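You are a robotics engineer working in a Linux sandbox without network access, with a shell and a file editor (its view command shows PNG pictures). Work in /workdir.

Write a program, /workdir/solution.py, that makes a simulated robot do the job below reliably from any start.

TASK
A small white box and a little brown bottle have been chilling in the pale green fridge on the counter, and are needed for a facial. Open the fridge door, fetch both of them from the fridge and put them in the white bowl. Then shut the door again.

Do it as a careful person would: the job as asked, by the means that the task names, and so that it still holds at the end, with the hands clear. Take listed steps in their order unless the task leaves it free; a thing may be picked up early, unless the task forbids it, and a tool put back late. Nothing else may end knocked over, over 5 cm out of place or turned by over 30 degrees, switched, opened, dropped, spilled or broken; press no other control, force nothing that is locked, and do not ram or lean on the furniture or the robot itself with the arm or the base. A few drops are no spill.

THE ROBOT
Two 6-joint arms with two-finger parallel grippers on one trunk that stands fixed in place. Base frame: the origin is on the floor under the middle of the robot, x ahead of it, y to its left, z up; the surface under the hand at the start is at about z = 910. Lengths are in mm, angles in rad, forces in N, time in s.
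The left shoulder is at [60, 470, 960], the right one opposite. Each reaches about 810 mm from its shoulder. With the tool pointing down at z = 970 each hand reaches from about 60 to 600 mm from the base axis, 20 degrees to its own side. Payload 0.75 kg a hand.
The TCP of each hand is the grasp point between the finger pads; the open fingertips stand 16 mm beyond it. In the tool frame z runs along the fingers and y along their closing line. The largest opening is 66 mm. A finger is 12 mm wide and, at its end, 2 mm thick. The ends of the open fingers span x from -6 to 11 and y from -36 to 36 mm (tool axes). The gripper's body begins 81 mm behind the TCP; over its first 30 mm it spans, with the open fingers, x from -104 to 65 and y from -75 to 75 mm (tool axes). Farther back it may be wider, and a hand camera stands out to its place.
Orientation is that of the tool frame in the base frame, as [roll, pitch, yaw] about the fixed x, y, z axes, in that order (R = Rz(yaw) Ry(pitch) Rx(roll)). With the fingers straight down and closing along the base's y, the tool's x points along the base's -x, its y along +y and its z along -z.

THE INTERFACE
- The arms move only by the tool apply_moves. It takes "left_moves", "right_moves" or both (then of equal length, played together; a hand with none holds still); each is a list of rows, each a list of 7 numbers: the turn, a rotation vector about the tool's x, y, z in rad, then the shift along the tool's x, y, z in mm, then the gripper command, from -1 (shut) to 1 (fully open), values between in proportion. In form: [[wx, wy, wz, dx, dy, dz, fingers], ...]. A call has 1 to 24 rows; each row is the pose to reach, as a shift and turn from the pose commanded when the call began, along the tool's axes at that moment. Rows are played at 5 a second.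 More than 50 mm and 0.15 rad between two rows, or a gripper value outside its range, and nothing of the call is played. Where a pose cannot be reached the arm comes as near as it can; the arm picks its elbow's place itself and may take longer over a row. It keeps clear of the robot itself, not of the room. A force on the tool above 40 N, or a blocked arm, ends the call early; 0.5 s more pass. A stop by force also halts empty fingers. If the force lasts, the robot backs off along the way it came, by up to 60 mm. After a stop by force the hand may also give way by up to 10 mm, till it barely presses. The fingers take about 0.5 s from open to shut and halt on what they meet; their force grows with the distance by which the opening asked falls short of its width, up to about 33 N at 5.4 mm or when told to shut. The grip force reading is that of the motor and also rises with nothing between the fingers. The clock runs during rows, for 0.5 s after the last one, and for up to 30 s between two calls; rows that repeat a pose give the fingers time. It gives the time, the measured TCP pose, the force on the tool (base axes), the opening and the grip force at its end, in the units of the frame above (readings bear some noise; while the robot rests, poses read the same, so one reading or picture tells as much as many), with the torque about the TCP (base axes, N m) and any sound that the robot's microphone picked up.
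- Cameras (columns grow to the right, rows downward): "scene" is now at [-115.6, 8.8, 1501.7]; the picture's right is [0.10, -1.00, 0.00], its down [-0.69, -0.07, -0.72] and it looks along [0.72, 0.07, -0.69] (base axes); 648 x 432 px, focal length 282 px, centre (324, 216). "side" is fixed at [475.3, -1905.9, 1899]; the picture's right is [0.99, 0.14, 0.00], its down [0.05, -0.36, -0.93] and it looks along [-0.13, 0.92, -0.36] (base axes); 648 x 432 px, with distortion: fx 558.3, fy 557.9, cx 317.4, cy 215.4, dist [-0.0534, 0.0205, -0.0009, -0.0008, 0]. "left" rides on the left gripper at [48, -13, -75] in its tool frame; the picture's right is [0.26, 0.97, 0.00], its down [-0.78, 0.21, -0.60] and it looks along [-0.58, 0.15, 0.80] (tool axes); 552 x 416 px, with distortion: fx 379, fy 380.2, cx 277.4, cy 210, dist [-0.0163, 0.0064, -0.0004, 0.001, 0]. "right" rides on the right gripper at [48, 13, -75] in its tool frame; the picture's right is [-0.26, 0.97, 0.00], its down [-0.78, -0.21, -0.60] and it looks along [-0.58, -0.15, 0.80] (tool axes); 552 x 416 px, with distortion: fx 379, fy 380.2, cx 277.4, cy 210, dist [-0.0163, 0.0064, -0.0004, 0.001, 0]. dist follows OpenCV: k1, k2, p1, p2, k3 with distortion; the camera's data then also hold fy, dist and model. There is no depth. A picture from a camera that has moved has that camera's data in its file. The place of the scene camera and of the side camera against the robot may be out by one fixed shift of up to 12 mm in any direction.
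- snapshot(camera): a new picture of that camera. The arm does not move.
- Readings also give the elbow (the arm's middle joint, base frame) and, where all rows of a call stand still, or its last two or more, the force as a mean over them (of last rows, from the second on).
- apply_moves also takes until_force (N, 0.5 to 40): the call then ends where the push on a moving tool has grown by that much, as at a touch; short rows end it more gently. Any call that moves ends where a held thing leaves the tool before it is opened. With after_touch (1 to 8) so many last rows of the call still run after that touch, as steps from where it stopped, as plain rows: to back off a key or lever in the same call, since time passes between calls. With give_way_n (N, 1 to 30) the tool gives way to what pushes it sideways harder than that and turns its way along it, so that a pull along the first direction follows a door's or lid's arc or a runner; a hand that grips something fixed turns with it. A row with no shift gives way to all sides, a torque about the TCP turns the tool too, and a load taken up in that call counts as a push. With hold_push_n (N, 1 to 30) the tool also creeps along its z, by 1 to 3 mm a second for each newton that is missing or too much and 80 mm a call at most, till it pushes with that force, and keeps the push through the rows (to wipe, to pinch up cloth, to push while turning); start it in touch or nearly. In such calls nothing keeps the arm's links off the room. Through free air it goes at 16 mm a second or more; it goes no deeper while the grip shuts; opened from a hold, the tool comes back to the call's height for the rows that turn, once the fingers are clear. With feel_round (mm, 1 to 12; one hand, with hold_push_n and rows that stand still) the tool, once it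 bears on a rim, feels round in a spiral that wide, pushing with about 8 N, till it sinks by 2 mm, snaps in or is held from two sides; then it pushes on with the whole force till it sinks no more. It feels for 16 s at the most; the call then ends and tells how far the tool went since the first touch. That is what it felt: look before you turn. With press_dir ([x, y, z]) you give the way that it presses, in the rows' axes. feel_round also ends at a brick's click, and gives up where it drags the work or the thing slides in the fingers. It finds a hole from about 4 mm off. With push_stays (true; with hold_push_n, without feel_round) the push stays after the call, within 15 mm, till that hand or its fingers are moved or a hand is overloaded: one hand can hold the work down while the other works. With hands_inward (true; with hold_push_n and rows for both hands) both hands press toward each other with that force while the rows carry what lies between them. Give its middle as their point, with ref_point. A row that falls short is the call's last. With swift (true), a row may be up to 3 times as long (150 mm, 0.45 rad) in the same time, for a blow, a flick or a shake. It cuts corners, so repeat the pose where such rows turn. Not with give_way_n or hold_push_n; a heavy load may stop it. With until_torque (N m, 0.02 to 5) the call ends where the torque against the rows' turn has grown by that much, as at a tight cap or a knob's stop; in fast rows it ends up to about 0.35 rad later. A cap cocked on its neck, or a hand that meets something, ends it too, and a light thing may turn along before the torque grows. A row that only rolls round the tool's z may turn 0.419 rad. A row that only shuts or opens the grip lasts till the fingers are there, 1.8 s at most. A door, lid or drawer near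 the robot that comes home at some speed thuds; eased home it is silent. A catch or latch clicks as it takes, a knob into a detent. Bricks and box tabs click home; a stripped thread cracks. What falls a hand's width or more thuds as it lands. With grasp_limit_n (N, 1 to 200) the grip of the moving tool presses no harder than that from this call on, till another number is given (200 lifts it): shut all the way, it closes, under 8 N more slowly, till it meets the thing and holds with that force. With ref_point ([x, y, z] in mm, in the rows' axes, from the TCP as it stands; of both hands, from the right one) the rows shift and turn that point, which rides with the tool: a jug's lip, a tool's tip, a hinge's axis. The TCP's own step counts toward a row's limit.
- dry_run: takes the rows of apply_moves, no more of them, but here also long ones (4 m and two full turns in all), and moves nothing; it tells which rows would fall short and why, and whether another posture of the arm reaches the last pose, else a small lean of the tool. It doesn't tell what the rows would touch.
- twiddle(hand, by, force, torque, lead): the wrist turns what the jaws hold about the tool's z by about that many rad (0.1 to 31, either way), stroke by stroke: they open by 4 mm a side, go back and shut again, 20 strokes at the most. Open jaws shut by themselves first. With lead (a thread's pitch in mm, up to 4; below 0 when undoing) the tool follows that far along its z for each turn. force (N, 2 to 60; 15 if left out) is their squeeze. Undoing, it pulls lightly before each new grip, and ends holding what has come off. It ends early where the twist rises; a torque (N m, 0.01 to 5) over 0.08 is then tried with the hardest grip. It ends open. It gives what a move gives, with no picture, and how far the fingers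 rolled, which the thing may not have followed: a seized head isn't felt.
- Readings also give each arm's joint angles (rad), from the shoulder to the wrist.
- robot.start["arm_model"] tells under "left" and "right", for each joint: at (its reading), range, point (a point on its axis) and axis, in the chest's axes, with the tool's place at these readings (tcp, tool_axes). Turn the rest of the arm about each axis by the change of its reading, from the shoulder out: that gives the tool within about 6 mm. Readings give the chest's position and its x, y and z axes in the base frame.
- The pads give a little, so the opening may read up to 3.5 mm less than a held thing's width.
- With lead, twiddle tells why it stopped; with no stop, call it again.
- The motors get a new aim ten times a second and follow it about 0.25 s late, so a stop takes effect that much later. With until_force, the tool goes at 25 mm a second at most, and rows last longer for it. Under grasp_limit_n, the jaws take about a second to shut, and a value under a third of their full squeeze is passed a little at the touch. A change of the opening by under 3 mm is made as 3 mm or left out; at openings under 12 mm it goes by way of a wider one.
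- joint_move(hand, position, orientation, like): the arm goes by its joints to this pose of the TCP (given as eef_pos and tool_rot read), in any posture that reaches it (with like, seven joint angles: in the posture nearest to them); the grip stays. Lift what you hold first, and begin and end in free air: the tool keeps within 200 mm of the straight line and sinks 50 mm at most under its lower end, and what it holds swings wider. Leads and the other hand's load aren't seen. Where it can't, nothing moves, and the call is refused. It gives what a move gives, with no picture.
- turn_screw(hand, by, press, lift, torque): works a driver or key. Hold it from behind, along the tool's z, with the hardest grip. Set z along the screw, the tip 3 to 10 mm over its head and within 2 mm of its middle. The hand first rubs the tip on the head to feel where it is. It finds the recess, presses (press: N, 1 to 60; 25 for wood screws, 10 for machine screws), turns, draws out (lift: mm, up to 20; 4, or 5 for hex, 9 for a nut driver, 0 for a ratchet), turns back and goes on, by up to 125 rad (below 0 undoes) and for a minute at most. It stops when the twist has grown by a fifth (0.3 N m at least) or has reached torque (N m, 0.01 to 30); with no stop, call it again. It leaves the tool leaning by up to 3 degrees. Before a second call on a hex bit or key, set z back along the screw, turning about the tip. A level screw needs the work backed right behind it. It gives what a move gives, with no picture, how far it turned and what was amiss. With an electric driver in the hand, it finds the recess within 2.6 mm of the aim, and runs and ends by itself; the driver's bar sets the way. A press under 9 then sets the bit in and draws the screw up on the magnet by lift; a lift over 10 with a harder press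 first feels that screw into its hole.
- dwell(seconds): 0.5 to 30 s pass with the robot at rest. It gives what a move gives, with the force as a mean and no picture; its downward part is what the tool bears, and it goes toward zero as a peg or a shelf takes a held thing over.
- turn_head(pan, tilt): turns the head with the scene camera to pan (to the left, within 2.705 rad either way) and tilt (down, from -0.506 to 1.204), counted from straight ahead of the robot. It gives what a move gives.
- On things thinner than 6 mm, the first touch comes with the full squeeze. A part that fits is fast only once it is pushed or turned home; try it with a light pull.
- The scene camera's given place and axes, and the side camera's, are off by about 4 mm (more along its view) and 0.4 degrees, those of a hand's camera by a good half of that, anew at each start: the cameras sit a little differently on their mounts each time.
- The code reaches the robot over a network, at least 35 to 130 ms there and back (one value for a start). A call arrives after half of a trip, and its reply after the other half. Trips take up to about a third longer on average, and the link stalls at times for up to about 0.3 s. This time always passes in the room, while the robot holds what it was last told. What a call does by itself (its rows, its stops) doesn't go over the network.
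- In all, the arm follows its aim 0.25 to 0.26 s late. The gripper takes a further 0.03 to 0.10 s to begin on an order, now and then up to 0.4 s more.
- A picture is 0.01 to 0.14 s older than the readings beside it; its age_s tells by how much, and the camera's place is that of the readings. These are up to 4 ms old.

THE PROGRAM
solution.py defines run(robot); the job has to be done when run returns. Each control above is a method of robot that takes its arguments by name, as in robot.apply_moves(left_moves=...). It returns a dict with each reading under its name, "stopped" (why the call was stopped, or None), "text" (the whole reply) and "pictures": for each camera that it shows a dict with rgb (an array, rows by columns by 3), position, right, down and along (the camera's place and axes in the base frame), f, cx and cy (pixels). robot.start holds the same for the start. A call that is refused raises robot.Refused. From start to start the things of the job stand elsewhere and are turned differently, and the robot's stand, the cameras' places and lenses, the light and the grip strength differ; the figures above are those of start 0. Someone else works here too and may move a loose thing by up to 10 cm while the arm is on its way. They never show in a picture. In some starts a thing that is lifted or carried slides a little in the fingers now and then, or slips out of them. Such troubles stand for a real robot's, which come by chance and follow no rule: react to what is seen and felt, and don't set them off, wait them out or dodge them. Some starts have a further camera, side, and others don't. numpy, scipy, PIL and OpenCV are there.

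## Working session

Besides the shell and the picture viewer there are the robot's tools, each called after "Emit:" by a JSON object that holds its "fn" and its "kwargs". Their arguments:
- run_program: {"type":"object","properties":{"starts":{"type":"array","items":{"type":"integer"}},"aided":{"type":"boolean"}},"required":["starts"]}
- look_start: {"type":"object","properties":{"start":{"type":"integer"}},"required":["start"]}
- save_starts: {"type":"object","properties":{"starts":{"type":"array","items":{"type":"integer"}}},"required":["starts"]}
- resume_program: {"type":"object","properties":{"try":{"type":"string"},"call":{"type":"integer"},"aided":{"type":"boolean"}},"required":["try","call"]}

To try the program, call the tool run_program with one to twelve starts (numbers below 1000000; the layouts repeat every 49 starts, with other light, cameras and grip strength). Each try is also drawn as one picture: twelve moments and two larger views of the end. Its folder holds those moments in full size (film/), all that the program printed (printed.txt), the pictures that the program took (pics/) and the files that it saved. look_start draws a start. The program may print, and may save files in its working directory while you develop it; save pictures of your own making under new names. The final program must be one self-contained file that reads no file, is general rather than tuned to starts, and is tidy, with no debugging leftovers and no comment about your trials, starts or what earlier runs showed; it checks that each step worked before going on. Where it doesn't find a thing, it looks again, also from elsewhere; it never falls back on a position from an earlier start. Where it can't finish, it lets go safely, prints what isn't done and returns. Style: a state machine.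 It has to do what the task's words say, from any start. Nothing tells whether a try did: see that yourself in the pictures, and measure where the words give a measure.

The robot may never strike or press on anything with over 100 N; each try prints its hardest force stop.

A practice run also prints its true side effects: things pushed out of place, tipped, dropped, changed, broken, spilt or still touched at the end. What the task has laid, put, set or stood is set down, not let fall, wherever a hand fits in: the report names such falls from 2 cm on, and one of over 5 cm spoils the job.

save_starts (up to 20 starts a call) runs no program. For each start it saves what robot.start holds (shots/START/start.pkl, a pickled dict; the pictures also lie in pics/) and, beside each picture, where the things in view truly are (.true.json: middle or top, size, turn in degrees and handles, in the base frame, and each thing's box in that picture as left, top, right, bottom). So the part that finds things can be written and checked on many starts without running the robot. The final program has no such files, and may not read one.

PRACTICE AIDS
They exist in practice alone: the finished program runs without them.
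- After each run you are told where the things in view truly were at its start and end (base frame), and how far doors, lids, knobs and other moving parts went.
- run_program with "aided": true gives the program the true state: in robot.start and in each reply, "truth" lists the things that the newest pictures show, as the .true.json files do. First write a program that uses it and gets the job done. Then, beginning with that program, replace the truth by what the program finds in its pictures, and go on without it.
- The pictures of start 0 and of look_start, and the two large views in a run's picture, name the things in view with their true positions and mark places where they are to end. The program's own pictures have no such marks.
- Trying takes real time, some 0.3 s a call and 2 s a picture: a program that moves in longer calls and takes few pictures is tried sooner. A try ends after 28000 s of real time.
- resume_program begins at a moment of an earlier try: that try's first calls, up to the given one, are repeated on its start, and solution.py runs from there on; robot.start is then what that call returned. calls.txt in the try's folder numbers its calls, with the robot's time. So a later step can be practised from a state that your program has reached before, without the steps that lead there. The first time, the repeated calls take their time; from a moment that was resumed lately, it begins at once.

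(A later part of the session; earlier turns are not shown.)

Emit:
{"fn": "run_program", "kwargs": {"starts": [2004,2038,2068,2111,2173,2229,2282,2340,2391,2448,2483,2551], "aided": false}}

```text
start 2004: the program ran to its end; ended at 181 s after 149 calls; force stops 2, the hardest at 40 N; side effects: none; picture: runs/060_start2004/film.png
truly, at the start (base frame, mm): skincare fridge door middle [513.0, -99.0, 1070.0], turned to 0.0 degrees (shut 0.0, open 115.0); manicure soak bowl middle [376.0, 141.0, 938.0], turned -4.0 degrees; coconut oil bottle middle [480.0, 460.0, 979.0], turned -90.0 degrees; almond oil bottle middle [480.0, 560.0, 979.0], turned -90.0 degrees; cooling globe middle [450.0, 360.0, 972.0], turned 90.0 degrees; teal wax pot middle [450.0, 680.0, 954.0], turned 90.0 degrees; cooling globe middle [570.0, 360.0, 972.0], turned 90.0 degrees; skincare fridge middle [670.0, -100.0, 1065.0], turned -90.0 degrees; massage oil warmer power switch middle [676.0, 505.0, 945.0], turned to -10.0 degrees (shut -10.0, open 10.0)
truly, at the end (base frame, mm): skincare fridge door middle [512.0, -99.0, 1070.0], turned to 0.0 degrees (shut 0.0, open 115.0); lavender oil bottle middle [395.0, 133.0, 960.0], turned 91.0 degrees; manicure soak bowl middle [376.0, 141.0, 938.0], turned -4.0 degrees; eye gel box middle [358.0, 137.0, 966.0], turned 110.0 degrees; coconut oil bottle middle [480.0, 460.0, 979.0], turned -90.0 degrees; cooling globe middle [450.0, 360.0, 972.0], turned 90.0 degrees; almond oil bottle middle [480.0, 560.0, 979.0], turned -90.0 degrees; teal wax pot middle [450.0, 680.0, 954.0], turned 90.0 degrees; cooling globe middle [570.0, 360.0, 972.0], turned 90.0 degrees
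truly, parts that move: skincare fridge door turns from 0 (shut) to 115 (open) degrees: 0 at the start, 0 to 96.8 on the way, 0 at the end; massage oil warmer power switch turns from -10 (shut) to 10 (open) degrees: -10 at the start, -10 to -10 on the way, -10 at the end; jade roller stone turns from 0 (shut) to 360 (open) degrees: 1.6 at the start, 1.6 to 1.6 on the way, 1.6 at the end; skincare fridge power switch turns from -10 (shut) to 10 (open) degrees: -10 at the start, -10 to -10 on the way, -10 at the end
Both are in the bowl and the door is shut.

start 2038: the program ran to its end; ended at 172 s after 144 calls; force stops 0; side effects: eye gel box was dropped, not set down; eye gel box was let fall 9 cm into its place; picture: runs/060_start2038/film.png
truly, at the start (base frame, mm): skincare fridge door middle [513.0, -99.0, 1070.0], turned to 0.0 degrees (shut 0.0, open 115.0); manicure soak bowl middle [405.0, 193.0, 938.0], turned -114.0 degrees; coconut oil bottle middle [480.0, 460.0, 979.0], turned -90.0 degrees; almond oil bottle middle [480.0, 560.0, 979.0], turned -90.0 degrees; cooling globe middle [450.0, 360.0, 972.0], turned 90.0 degrees; teal wax pot middle [450.0, 680.0, 954.0], turned 90.0 degrees; cooling globe middle [570.0, 360.0, 972.0], turned 90.0 degrees; massage oil warmer power switch middle [676.0, 505.0, 945.0], turned to -10.0 degrees (shut -10.0, open 10.0); jade roller stone middle [600.0, 245.0, 921.0], turned to 1.6 degrees (shut 0.0, open 360.0)
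truly, at the end (base frame, mm): skincare fridge door middle [506.0, -86.0, 1070.0], turned to 0.0 degrees (shut 0.0, open 115.0); lavender oil bottle middle [427.0, 188.0, 961.0], turned 97.0 degrees; manicure soak bowl middle [405.0, 193.0, 938.0], turned -114.0 degrees; eye gel box middle [385.0, 202.0, 966.0], turned 75.0 degrees; coconut oil bottle middle [480.0, 460.0, 979.0], turned -90.0 degrees; cooling globe middle [450.0, 360.0, 972.0], turned 90.0 degrees; almond oil bottle middle [480.0, 560.0, 979.0], turned -90.0 degrees; teal wax pot middle [450.0, 680.0, 954.0], turned 90.0 degrees; cooling globe middle [570.0, 360.0, 972.0], turned 90.0 degrees
truly, parts that move: skincare fridge door turns from 0 (shut) to 115 (open) degrees: 0 at the start, 0 to 97.3 on the way, 0 at the end; massage oil warmer power switch turns from -10 (shut) to 10 (open) degrees: -10 at the start, -10 to -10 on the way, -10 at the end; jade roller stone turns from 0 (shut) to 360 (open) degrees: 1.6 at the start, 1.6 to 1.6 on the way, 1.6 at the end; skincare fridge power switch turns from -10 (shut) to 10 (open) degrees: -10 at the start, -10 to -10 on the way, -10 at the end
place: the box slipped out of the fingers
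Both are in the bowl and the door is shut.

start 2068: the program ran to its end; ended at 176 s after 149 calls; force stops 0; side effects: none; picture: runs/060_start2068/film.png
truly, at the start (base frame, mm): skincare fridge door middle [463.0, -149.0, 1070.0], turned to 0.0 degrees (shut 0.0, open 115.0); manicure soak bowl middle [345.0, 131.0, 938.0], turned 146.0 degrees; almond oil bottle middle [430.0, 510.0, 979.0], turned -90.0 degrees; coconut oil bottle middle [430.0, 410.0, 979.0], turned -90.0 degrees; cooling globe middle [400.0, 310.0, 972.0], turned 90.0 degrees; teal wax pot middle [400.0, 630.0, 954.0], turned 90.0 degrees; skincare fridge power switch middle [530.0, -289.0, 960.0], turned to -10.0 degrees (shut -10.0, open 10.0); cooling globe middle [520.0, 310.0, 972.0], turned 90.0 degrees; skincare fridge middle [620.0, -150.0, 1065.0], turned -90.0 degrees; massage oil warmer power switch middle [626.0, 455.0, 945.0], turned to -10.0 degrees (shut -10.0, open 10.0); massage oil warmer middle [680.0, 450.0, 965.0], turned -90.0 degrees
truly, at the end (base frame, mm): skincare fridge door middle [460.0, -146.0, 1070.0], turned to 0.0 degrees (shut 0.0, open 115.0); lavender oil bottle middle [363.0, 123.0, 961.0], turned 86.0 degrees; manicure soak bowl middle [345.0, 131.0, 938.0], turned 146.0 degrees; eye gel box middle [323.0, 127.0, 966.0], turned 103.0 degrees; coconut oil bottle middle [430.0, 410.0, 979.0], turned -90.0 degrees; almond oil bottle middle [430.0, 510.0, 979.0], turned -90.0 degrees; cooling globe middle [400.0, 310.0, 972.0], turned 90.0 degrees; teal wax pot middle [400.0, 630.0, 954.0], turned 90.0 degrees; cooling globe middle [520.0, 310.0, 972.0], turned 90.0 degrees; massage oil warmer power switch middle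 [626.0, 455.0, 945.0], turned to -10.0 degrees (shut -10.0, open 10.0)
truly, parts that move: skincare fridge door turns from 0 (shut) to 115 (open) degrees: 0 at the start, 0 to 96.9 on the way, 0 at the end; skincare fridge power switch turns from -10 (shut) to 10 (open) degrees: -10 at the start, -10 to -10 on the way, -10 at the end; massage oil warmer power switch turns from -10 (shut) to 10 (open) degrees: -10 at the start, -10 to -10 on the way, -10 at the end; jade roller stone turns from 0 (shut) to 360 (open) degrees: 1.6 at the start, 1.6 to 1.6 on the way, 1.6 at the end
Both are in the bowl and the door is shut.

start 2111: the program ran to its end; ended at 202 s after 167 calls; force stops 0; side effects: none; picture: runs/060_start2111/film.png
truly, at the start (base frame, mm): skincare fridge door middle [513.0, 51.0, 1070.0], turned to 0.0 degrees (shut 0.0, open 115.0); manicure soak bowl middle [412.0, 376.0, 938.0], turned 51.0 degrees; cooling globe middle [450.0, 510.0, 972.0], turned 90.0 degrees; jade roller middle [600.0, 333.0, 918.0], turned 180.0 degrees; jade roller stone middle [600.0, 395.0, 921.0], turned to 1.6 degrees (shut 0.0, open 360.0)
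truly, at the end (base frame, mm): skincare fridge door middle [512.0, 49.0, 1070.0], turned to 0.0 degrees (shut 0.0, open 115.0); lavender oil bottle middle [435.0, 379.0, 960.0], turned 117.0 degrees; manicure soak bowl middle [412.0, 376.0, 938.0], turned 51.0 degrees; eye gel box middle [396.0, 370.0, 966.0], turned 105.0 degrees; cooling globe middle [450.0, 510.0, 972.0], turned 90.0 degrees; coconut oil bottle middle [480.0, 610.0, 979.0], turned -90.0 degrees; cooling globe middle [570.0, 510.0, 972.0], turned 90.0 degrees; almond oil bottle middle [480.0, 710.0, 979.0], turned -90.0 degrees; jade roller stone middle [600.0, 395.0, 921.0], turned to 1.6 degrees (shut 0.0, open 360.0)
truly, parts that move: skincare fridge door turns from 0 (shut) to 115 (open) degrees: 0 at the start, 0 to 94.3 on the way, 0 at the end; jade roller stone turns from 0 (shut) to 360 (open) degrees: 1.6 at the start, 1.6 to 1.6 on the way, 1.6 at the end; massage oil warmer power switch turns from -10 (shut) to 10 (open) degrees: -10 at the start, -10 to -10 on the way, -10 at the end
Both are in the bowl and the door is shut.

start 2173: the program ran to its end; ended at 201 s after 168 calls; force stops 0; side effects: none; picture: runs/060_start2173/film.png
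truly, at the start (base frame, mm): skincare fridge door middle [563.0, 1.0, 1070.0], turned to 0.0 degrees (shut 0.0, open 115.0); manicure soak bowl middle [404.0, 213.0, 938.0], turned 94.0 degrees
truly, at the end (base frame, mm): skincare fridge door middle [561.0, 2.0, 1070.0], turned to 0.0 degrees (shut 0.0, open 115.0); lavender oil bottle middle [424.0, 209.0, 960.0], turned 93.0 degrees; manicure soak bowl middle [404.0, 213.0, 938.0], turned 94.0 degrees; eye gel box middle [385.0, 212.0, 966.0], turned 100.0 degrees; cooling globe middle [500.0, 460.0, 972.0], turned 90.0 degrees; coconut oil bottle middle [530.0, 560.0, 979.0], turned -90.0 degrees; almond oil bottle middle [530.0, 660.0, 979.0], turned -90.0 degrees; cooling globe middle [620.0, 460.0, 972.0], turned 90.0 degrees
truly, parts that move: skincare fridge door turns from 0 (shut) to 115 (open) degrees: 0 at the start, 0 to 99.9 on the way, 0 at the end; jade roller stone turns from 0 (shut) to 360 (open) degrees: 1.6 at the start, 1.6 to 1.6 on the way, 1.6 at the end; skincare fridge power switch turns from -10 (shut) to 10 (open) degrees: -10 at the start, -10 to -10 on the way, -10 at the end
Both are in the bowl and the door is shut.

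start 2229: the program ran to its end; ended at 177 s after 152 calls; force stops 0; side effects: none; picture: runs/060_start2229/film.png
truly, at the start (base frame, mm): skincare fridge door middle [463.0, -49.0, 1070.0], turned to 0.0 degrees (shut 0.0, open 115.0); manicure soak bowl middle [318.0, 172.0, 938.0], turned -64.0 degrees; coconut oil bottle middle [430.0, 510.0, 979.0], turned -90.0 degrees; cooling globe middle [400.0, 410.0, 972.0], turned 90.0 degrees; almond oil bottle middle [430.0, 610.0, 979.0], turned -90.0 degrees; skincare fridge power switch middle [530.0, -189.0, 960.0], turned to -10.0 degrees (shut -10.0, open 10.0); cooling globe middle [520.0, 410.0, 972.0], turned 90.0 degrees; teal wax pot middle [400.0, 730.0, 954.0], turned 90.0 degrees; skincare fridge middle [620.0, -50.0, 1065.0], turned -90.0 degrees; jade roller stone middle [550.0, 295.0, 921.0], turned to 1.6 degrees (shut 0.0, open 360.0); massage oil warmer power switch middle [626.0, 555.0, 945.0], turned to -10.0 degrees (shut -10.0, open 10.0); jade roller middle [550.0, 233.0, 918.0], turned 180.0 degrees; massage oil warmer middle [680.0, 550.0, 965.0], turned -90.0 degrees
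truly, at the end (base frame, mm): skincare fridge door middle [461.0, -49.0, 1070.0], turned to 0.0 degrees (shut 0.0, open 115.0); lavender oil bottle middle [345.0, 162.0, 960.0], turned 85.0 degrees; manicure soak bowl middle [318.0, 172.0, 938.0], turned -64.0 degrees; eye gel box middle [300.0, 173.0, 966.0], turned 72.0 degrees; coconut oil bottle middle [430.0, 510.0, 979.0], turned -90.0 degrees; cooling globe middle [400.0, 410.0, 972.0], turned 90.0 degrees; almond oil bottle middle [430.0, 610.0, 979.0], turned -90.0 degrees; cooling globe middle [520.0, 410.0, 972.0], turned 90.0 degrees; teal wax pot middle [400.0, 730.0, 954.0], turned 90.0 degrees; jade roller stone middle [550.0, 295.0, 921.0], turned to 1.6 degrees (shut 0.0, open 360.0); skincare fridge power switch middle [528.0, -189.0, 960.0], turned to -10.0 degrees (shut -10.0, open 10.0)
truly, parts that move: skincare fridge door turns from 0 (shut) to 115 (open) degrees: 0 at the start, 0 to 97.3 on the way, 0 at the end; skincare fridge power switch turns from -10 (shut) to 10 (open) degrees: -10 at the start, -10 to -10 on the way, -10 at the end; jade roller stone turns from 0 (shut) to 360 (open) degrees: 1.6 at the start, 1.6 to 1.6 on the way, 1.6 at the end; massage oil warmer power switch turns from -10 (shut) to 10 (open) degrees: -10 at the start, -10 to -10 on the way, -10 at the end
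Both are in the bowl and the door is shut.

start 2282: the program ran to its end; ended at 164 s after 142 calls; force stops 0; side effects: none; picture: runs/060_start2282/film.png
truly, at the start (base frame, mm): skincare fridge door middle [463.0, -49.0, 1070.0], turned to 0.0 degrees (shut 0.0, open 115.0); manicure soak bowl middle [296.0, 196.0, 938.0], turned 24.0 degrees; coconut oil bottle middle [430.0, 510.0, 979.0], turned -90.0 degrees; cooling globe middle [400.0, 410.0, 972.0], turned 90.0 degrees; almond oil bottle middle [430.0, 610.0, 979.0], turned -90.0 degrees; skincare fridge power switch middle [530.0, -189.0, 960.0], turned to -10.0 degrees (shut -10.0, open 10.0); cooling globe middle [520.0, 410.0, 972.0], turned 90.0 degrees; teal wax pot middle [400.0, 730.0, 954.0], turned 90.0 degrees; skincare fridge middle [620.0, -50.0, 1065.0], turned -90.0 degrees; jade roller stone middle [550.0, 295.0, 921.0], turned to 1.6 degrees (shut 0.0, open 360.0); massage oil warmer power switch middle [626.0, 555.0, 945.0], turned to -10.0 degrees (shut -10.0, open 10.0); jade roller middle [550.0, 233.0, 918.0], turned 180.0 degrees; massage oil warmer middle [680.0, 550.0, 965.0], turned -90.0 degrees
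truly, at the end (base frame, mm): skincare fridge door middle [462.0, -50.0, 1070.0], turned to 0.0 degrees (shut 0.0, open 115.0); lavender oil bottle middle [312.0, 189.0, 960.0], turned 78.0 degrees; manicure soak bowl middle [296.0, 196.0, 938.0], turned 24.0 degrees; eye gel box middle [275.0, 207.0, 966.0], turned 63.0 degrees; coconut oil bottle middle [430.0, 510.0, 979.0], turned -90.0 degrees; cooling globe middle [400.0, 410.0, 972.0], turned 90.0 degrees; almond oil bottle middle [430.0, 610.0, 979.0], turned -90.0 degrees; cooling globe middle [520.0, 410.0, 972.0], turned 90.0 degrees; teal wax pot middle [400.0, 730.0, 954.0], turned 90.0 degrees; jade roller stone middle [550.0, 295.0, 921.0], turned to 1.6 degrees (shut 0.0, open 360.0)
truly, parts that move: skincare fridge door turns from 0 (shut) to 115 (open) degrees: 0 at the start, 0 to 98.5 on the way, 0 at the end; skincare fridge power switch turns from -10 (shut) to 10 (open) degrees: -10 at the start, -10 to -10 on the way, -10 at the end; jade roller stone turns from 0 (shut) to 360 (open) degrees: 1.6 at the start, 1.6 to 1.6 on the way, 1.6 at the end; massage oil warmer power switch turns from -10 (shut) to 10 (open) degrees: -10 at the start, -10 to -10 on the way, -10 at the end
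Both are in the bowl and the door is shut.

start 2340: the program ran to its end; ended at 167 s after 145 calls; force stops 0; side effects: none; picture: runs/060_start2340/film.png
truly, at the start (base frame, mm): skincare fridge door middle [463.0, -49.0, 1070.0], turned to 0.0 degrees (shut 0.0, open 115.0); manicure soak bowl middle [350.0, 259.0, 938.0], turned -55.0 degrees; skincare fridge middle [620.0, -50.0, 1065.0], turned -90.0 degrees; jade roller middle [550.0, 233.0, 918.0], turned -180.0 degrees; cooling globe middle [400.0, 410.0, 972.0], turned 90.0 degrees; jade roller stone middle [550.0, 295.0, 921.0], turned to 1.6 degrees (shut 0.0, open 360.0)
truly, at the end (base frame, mm): skincare fridge door middle [462.0, -49.0, 1070.0], turned to 0.0 degrees (shut 0.0, open 115.0); lavender oil bottle middle [378.0, 255.0, 960.0], turned 96.0 degrees; manicure soak bowl middle [350.0, 259.0, 938.0], turned -55.0 degrees; eye gel box middle [329.0, 261.0, 966.0], turned 88.0 degrees; coconut oil bottle middle [430.0, 510.0, 979.0], turned -90.0 degrees; cooling globe middle [400.0, 410.0, 972.0], turned 90.0 degrees; almond oil bottle middle [430.0, 610.0, 979.0], turned -90.0 degrees; cooling globe middle [520.0, 410.0, 972.0], turned 90.0 degrees; teal wax pot middle [400.0, 730.0, 954.0], turned 90.0 degrees; jade roller stone middle [550.0, 295.0, 921.0], turned to 1.6 degrees (shut 0.0, open 360.0)
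truly, parts that move: skincare fridge door turns from 0 (shut) to 115 (open) degrees: 0 at the start, 0 to 96 on the way, 0 at the end; jade roller stone turns from 0 (shut) to 360 (open) degrees: 1.6 at the start, 1.6 to 1.6 on the way, 1.6 at the end; massage oil warmer power switch turns from -10 (shut) to 10 (open) degrees: -10 at the start, -10 to -10 on the way, -10 at the end; skincare fridge power switch turns from -10 (shut) to 10 (open) degrees: -10 at the start, -10 to -10 on the way, -10 at the end
Both are in the bowl and the door is shut.

start 2391: the program ran to its end; ended at 195 s after 164 calls; force stops 0; side effects: none; picture: runs/060_start2391/film.png
truly, at the start (base frame, mm): skincare fridge door middle [563.0, 1.0, 1070.0], turned to 0.0 degrees (shut 0.0, open 115.0); manicure soak bowl middle [410.0, 309.0, 938.0], turned 121.0 degrees; cooling globe middle [500.0, 460.0, 972.0], turned 90.0 degrees; jade roller middle [650.0, 283.0, 918.0], turned 180.0 degrees
truly, at the end (base frame, mm): skincare fridge door middle [562.0, 0.0, 1070.0], turned to 0.0 degrees (shut 0.0, open 115.0); lavender oil bottle middle [433.0, 304.0, 960.0], turned 100.0 degrees; manicure soak bowl middle [410.0, 309.0, 938.0], turned 121.0 degrees; eye gel box middle [393.0, 303.0, 966.0], turned 97.0 degrees; cooling globe middle [500.0, 460.0, 972.0], turned 90.0 degrees; coconut oil bottle middle [530.0, 560.0, 979.0], turned -90.0 degrees; almond oil bottle middle [530.0, 660.0, 979.0], turned -90.0 degrees; cooling globe middle [620.0, 460.0, 972.0], turned 90.0 degrees
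truly, parts that move: skincare fridge door turns from 0 (shut) to 115 (open) degrees: 0 at the start, 0 to 94.7 on the way, 0 at the end; jade roller stone turns from 0 (shut) to 360 (open) degrees: 1.6 at the start, 1.6 to 1.6 on the way, 1.6 at the end; skincare fridge power switch turns from -10 (shut) to 10 (open) degrees: -10 at the start, -10 to -10 on the way, -10 at the end; massage oil warmer power switch turns from -10 (shut) to 10 (open) degrees: -10 at the start, -10 to -10 on the way, -10 at the end
Both are in the bowl and the door is shut.

start 2448: the program ran to its end; ended at 204 s after 167 calls; force stops 0; side effects: none; picture: runs/060_start2448/film.png
truly, at the start (base frame, mm): skincare fridge door middle [513.0, 1.0, 1070.0], turned to 0.0 degrees (shut 0.0, open 115.0); manicure soak bowl middle [381.0, 234.0, 938.0], turned 129.0 degrees; cooling globe middle [450.0, 460.0, 972.0], turned 90.0 degrees; coconut oil bottle middle [480.0, 560.0, 979.0], turned -90.0 degrees; almond oil bottle middle [480.0, 660.0, 979.0], turned -90.0 degrees; cooling globe middle [570.0, 460.0, 972.0], turned 90.0 degrees; jade roller stone middle [600.0, 345.0, 921.0], turned to 1.6 degrees (shut 0.0, open 360.0); teal wax pot middle [450.0, 780.0, 954.0], turned 90.0 degrees; jade roller middle [600.0, 283.0, 918.0], turned 180.0 degrees
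truly, at the end (base frame, mm): skincare fridge door middle [512.0, 4.0, 1070.0], turned to 0.0 degrees (shut 0.0, open 115.0); lavender oil bottle middle [402.0, 229.0, 961.0], turned 93.0 degrees; manicure soak bowl middle [381.0, 234.0, 938.0], turned 129.0 degrees; eye gel box middle [364.0, 237.0, 966.0], turned 83.0 degrees; cooling globe middle [450.0, 460.0, 972.0], turned 90.0 degrees; coconut oil bottle middle [480.0, 560.0, 979.0], turned -90.0 degrees; almond oil bottle middle [480.0, 660.0, 979.0], turned -90.0 degrees; cooling globe middle [570.0, 460.0, 972.0], turned 90.0 degrees; jade roller stone middle [600.0, 345.0, 921.0], turned to 1.6 degrees (shut 0.0, open 360.0)
truly, parts that move: skincare fridge door turns from 0 (shut) to 115 (open) degrees: 0 at the start, 0 to 94.4 on the way, 0 at the end; jade roller stone turns from 0 (shut) to 360 (open) degrees: 1.6 at the start, 1.6 to 1.6 on the way, 1.6 at the end; skincare fridge power switch turns from -10 (shut) to 10 (open) degrees: -10 at the start, -10 to -10 on the way, -10 at the end
Both are in the bowl and the door is shut.

start 2483: the program ran to its end; ended at 187 s after 162 calls; force stops 0; side effects: none; picture: runs/060_start2483/film.png
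truly, at the start (base frame, mm): skincare fridge door middle [513.0, 1.0, 1070.0], turned to 0.0 degrees (shut 0.0, open 115.0); manicure soak bowl middle [375.0, 282.0, 938.0], turned 41.0 degrees
truly, at the end (base frame, mm): skincare fridge door middle [511.0, 3.0, 1070.0], turned to 0.0 degrees (shut 0.0, open 115.0); lavender oil bottle middle [397.0, 279.0, 960.0], turned 98.0 degrees; manicure soak bowl middle [375.0, 282.0, 938.0], turned 41.0 degrees; eye gel box middle [356.0, 282.0, 966.0], turned 89.0 degrees; cooling globe middle [450.0, 460.0, 972.0], turned 90.0 degrees; coconut oil bottle middle [480.0, 560.0, 979.0], turned -90.0 degrees; almond oil bottle middle [480.0, 660.0, 979.0], turned -90.0 degrees; cooling globe middle [570.0, 460.0, 972.0], turned 90.0 degrees; jade roller stone middle [600.0, 345.0, 921.0], turned to 1.6 degrees (shut 0.0, open 360.0)
truly, parts that move: skincare fridge door turns from 0 (shut) to 115 (open) degrees: 0 at the start, 0 to 96.1 on the way, 0 at the end; jade roller stone turns from 0 (shut) to 360 (open) degrees: 1.6 at the start, 1.6 to 1.6 on the way, 1.6 at the end; massage oil warmer power switch turns from -10 (shut) to 10 (open) degrees: -10 at the start, -10 to -10 on the way, -10 at the end
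Both are in the bowl and the door is shut.

start 2551: the program ran to its end; ended at 168 s after 144 calls; force stops 0; side effects: none; picture: runs/060_start2551/film.png
truly, at the start (base frame, mm): skincare fridge door middle [463.0, -49.0, 1070.0], turned to 0.0 degrees (shut 0.0, open 115.0); manicure soak bowl middle [388.0, 195.0, 938.0], turned 4.0 degrees; coconut oil bottle middle [430.0, 510.0, 979.0], turned -90.0 degrees; cooling globe middle [400.0, 410.0, 972.0], turned 90.0 degrees; almond oil bottle middle [430.0, 610.0, 979.0], turned -90.0 degrees; cooling globe middle [520.0, 410.0, 972.0], turned 90.0 degrees; teal wax pot middle [400.0, 730.0, 954.0], turned 90.0 degrees; skincare fridge middle [620.0, -50.0, 1065.0], turned -90.0 degrees; jade roller stone middle [550.0, 295.0, 921.0], turned to 1.6 degrees (shut 0.0, open 360.0); massage oil warmer power switch middle [626.0, 555.0, 945.0], turned to -10.0 degrees (shut -10.0, open 10.0); jade roller middle [550.0, 233.0, 918.0], turned 180.0 degrees; massage oil warmer middle [680.0, 550.0, 965.0], turned -90.0 degrees
truly, at the end (base frame, mm): skincare fridge door middle [462.0, -50.0, 1070.0], turned to 0.0 degrees (shut 0.0, open 115.0); lavender oil bottle middle [413.0, 183.0, 960.0], turned 86.0 degrees; manicure soak bowl middle [388.0, 195.0, 938.0], turned 4.0 degrees; eye gel box middle [372.0, 196.0, 966.0], turned 83.0 degrees; coconut oil bottle middle [430.0, 510.0, 979.0], turned -90.0 degrees; cooling globe middle [400.0, 410.0, 972.0], turned 90.0 degrees; almond oil bottle middle [430.0, 610.0, 979.0], turned -90.0 degrees; cooling globe middle [520.0, 410.0, 972.0], turned 90.0 degrees; teal wax pot middle [400.0, 730.0, 954.0], turned 90.0 degrees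; jade roller stone middle [550.0, 295.0, 921.0], turned to 1.6 degrees (shut 0.0, open 360.0)
truly, parts that move: skincare fridge door turns from 0 (shut) to 115 (open) degrees: 0 at the start, 0 to 96.4 on the way, 0 at the end; jade roller stone turns from 0 (shut) to 360 (open) degrees: 1.6 at the start, 1.6 to 1.6 on the way, 1.6 at the end; massage oil warmer power switch turns from -10 (shut) to 10 (open) degrees: -10 at the start, -10 to -10 on the way, -10 at the end; skincare fridge power switch turns from -10 (shut) to 10 (open) degrees: -10 at the start, -10 to -10 on the way, -10 at the end
Both are in the bowl and the door is shut.
```

```bash
cd /workdir && cmp solution.py final_060.py && echo same && ls -d *060* && ls -R $(ls -d */060_start2038 060_start2038 2>/dev/null | head -1) | head -120; cat mp.py
```

```text
same
final_060.py
src_060
runs/060_start2038:
calls.txt
film
film.png
pics
printed.txt
solution.py

runs/060_start2038/film:
00_0s.png
01_14s.png
02_32s.png
03_48s.png
04_63s.png
05_76s.png
06_97s.png
07_108s.png
08_126s.png
09_144s.png
10_161s.png
11_172s.png

runs/060_start2038/pics:
000_left.json
000_left.png
000_right.json
000_right.png
000_scene.json
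000_scene.png
004_scene.json
004_scene.png
007_scene.json
007_scene.png
008_left.json
008_left.png
014_left.json
014_left.png
018_left.json
018_left.png
020_left.json
020_left.png
026_scene.json
026_scene.png
047_scene.json
047_scene.png
054_scene.json
054_scene.png
057_right.json
057_right.png
061_right.json
061_right.png
063_right.json
063_right.png
077_scene.json
077_scene.png
082_left.json
082_left.png
084_left.json
084_left.png
087_left.json
087_left.png
097_scene.json
097_scene.png
098_left.json
098_left.png
100_scene.json
100_scene.png
101_left.json
101_left.png
109_scene.json
109_scene.png
110_left.json
110_left.png
114_scene.json
114_scene.png
117_left.json
117_left.png
122_left.json
122_left.png
124_left.json
124_left.png
134_scene.json
134_scene.png
135_left.json
135_left.png
142_scene.json
142_scene.png
144_scene.json
144_scene.png
145_left.json
145_left.png
149_scene.json
149_scene.png
164_scene.json
164_scene.png
import sys,cv2,numpy as np,glob
ims=[]
for a in sys.argv[1:]:
    run,ns=a.split(':')
    for n in ns.split(','):
        f=sorted(glob.glob('runs/%s/pics/%s*.png'%(run,n)))[0]
        im=cv2.resize(cv2.imread(f),(460,346),interpolation=cv2.INTER_AREA)
        cv2.putText(im,run[4:]+' '+n,(4,16),0,0.5,(0,0,255),1); ims.append(im)
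while len(ims)%3: ims.append(ims[0]*0)
cv2.imwrite('m.png',np.vstack([np.hstack(ims[i:i+3]) for i in range(0,len(ims),3)]))
```

```bash
cd /workdir && cat runs/060_start2038/printed.txt; sed -n 118,150p runs/060_start2038/calls.txt | cut -c1-260; python3 mp.py 060_start2038:117,122,124,134,135,142,144,145,149
```

```text
place: the box slipped out of the fingers
Both are in the bowl and the door is shut.
118 135.5 s snapshot
119 140.3 s apply_moves
120 141.1 s apply_moves
121 142.3 s apply_moves
122 143.9 s apply_moves
123 145.0 s apply_moves
124 145.1 s snapshot
125 147.0 s apply_moves
126 147.1 s snapshot
127 147.2 s snapshot
128 148.3 s apply_moves
129 149.9 s apply_moves
130 151.1 s apply_moves
131 151.2 s snapshot
132 153.6 s joint_move
133 154.8 s apply_moves
134 156.9 s apply_moves
135 159.1 s apply_moves
136 161.3 s apply_moves
137 163.4 s apply_moves
138 164.2 s apply_moves
139 165.0 s apply_moves
140 165.9 s apply_moves
141 167.1 s apply_moves
142 170.1 s apply_moves
143 172.2 s joint_move
144 172.3 s snapshot
```

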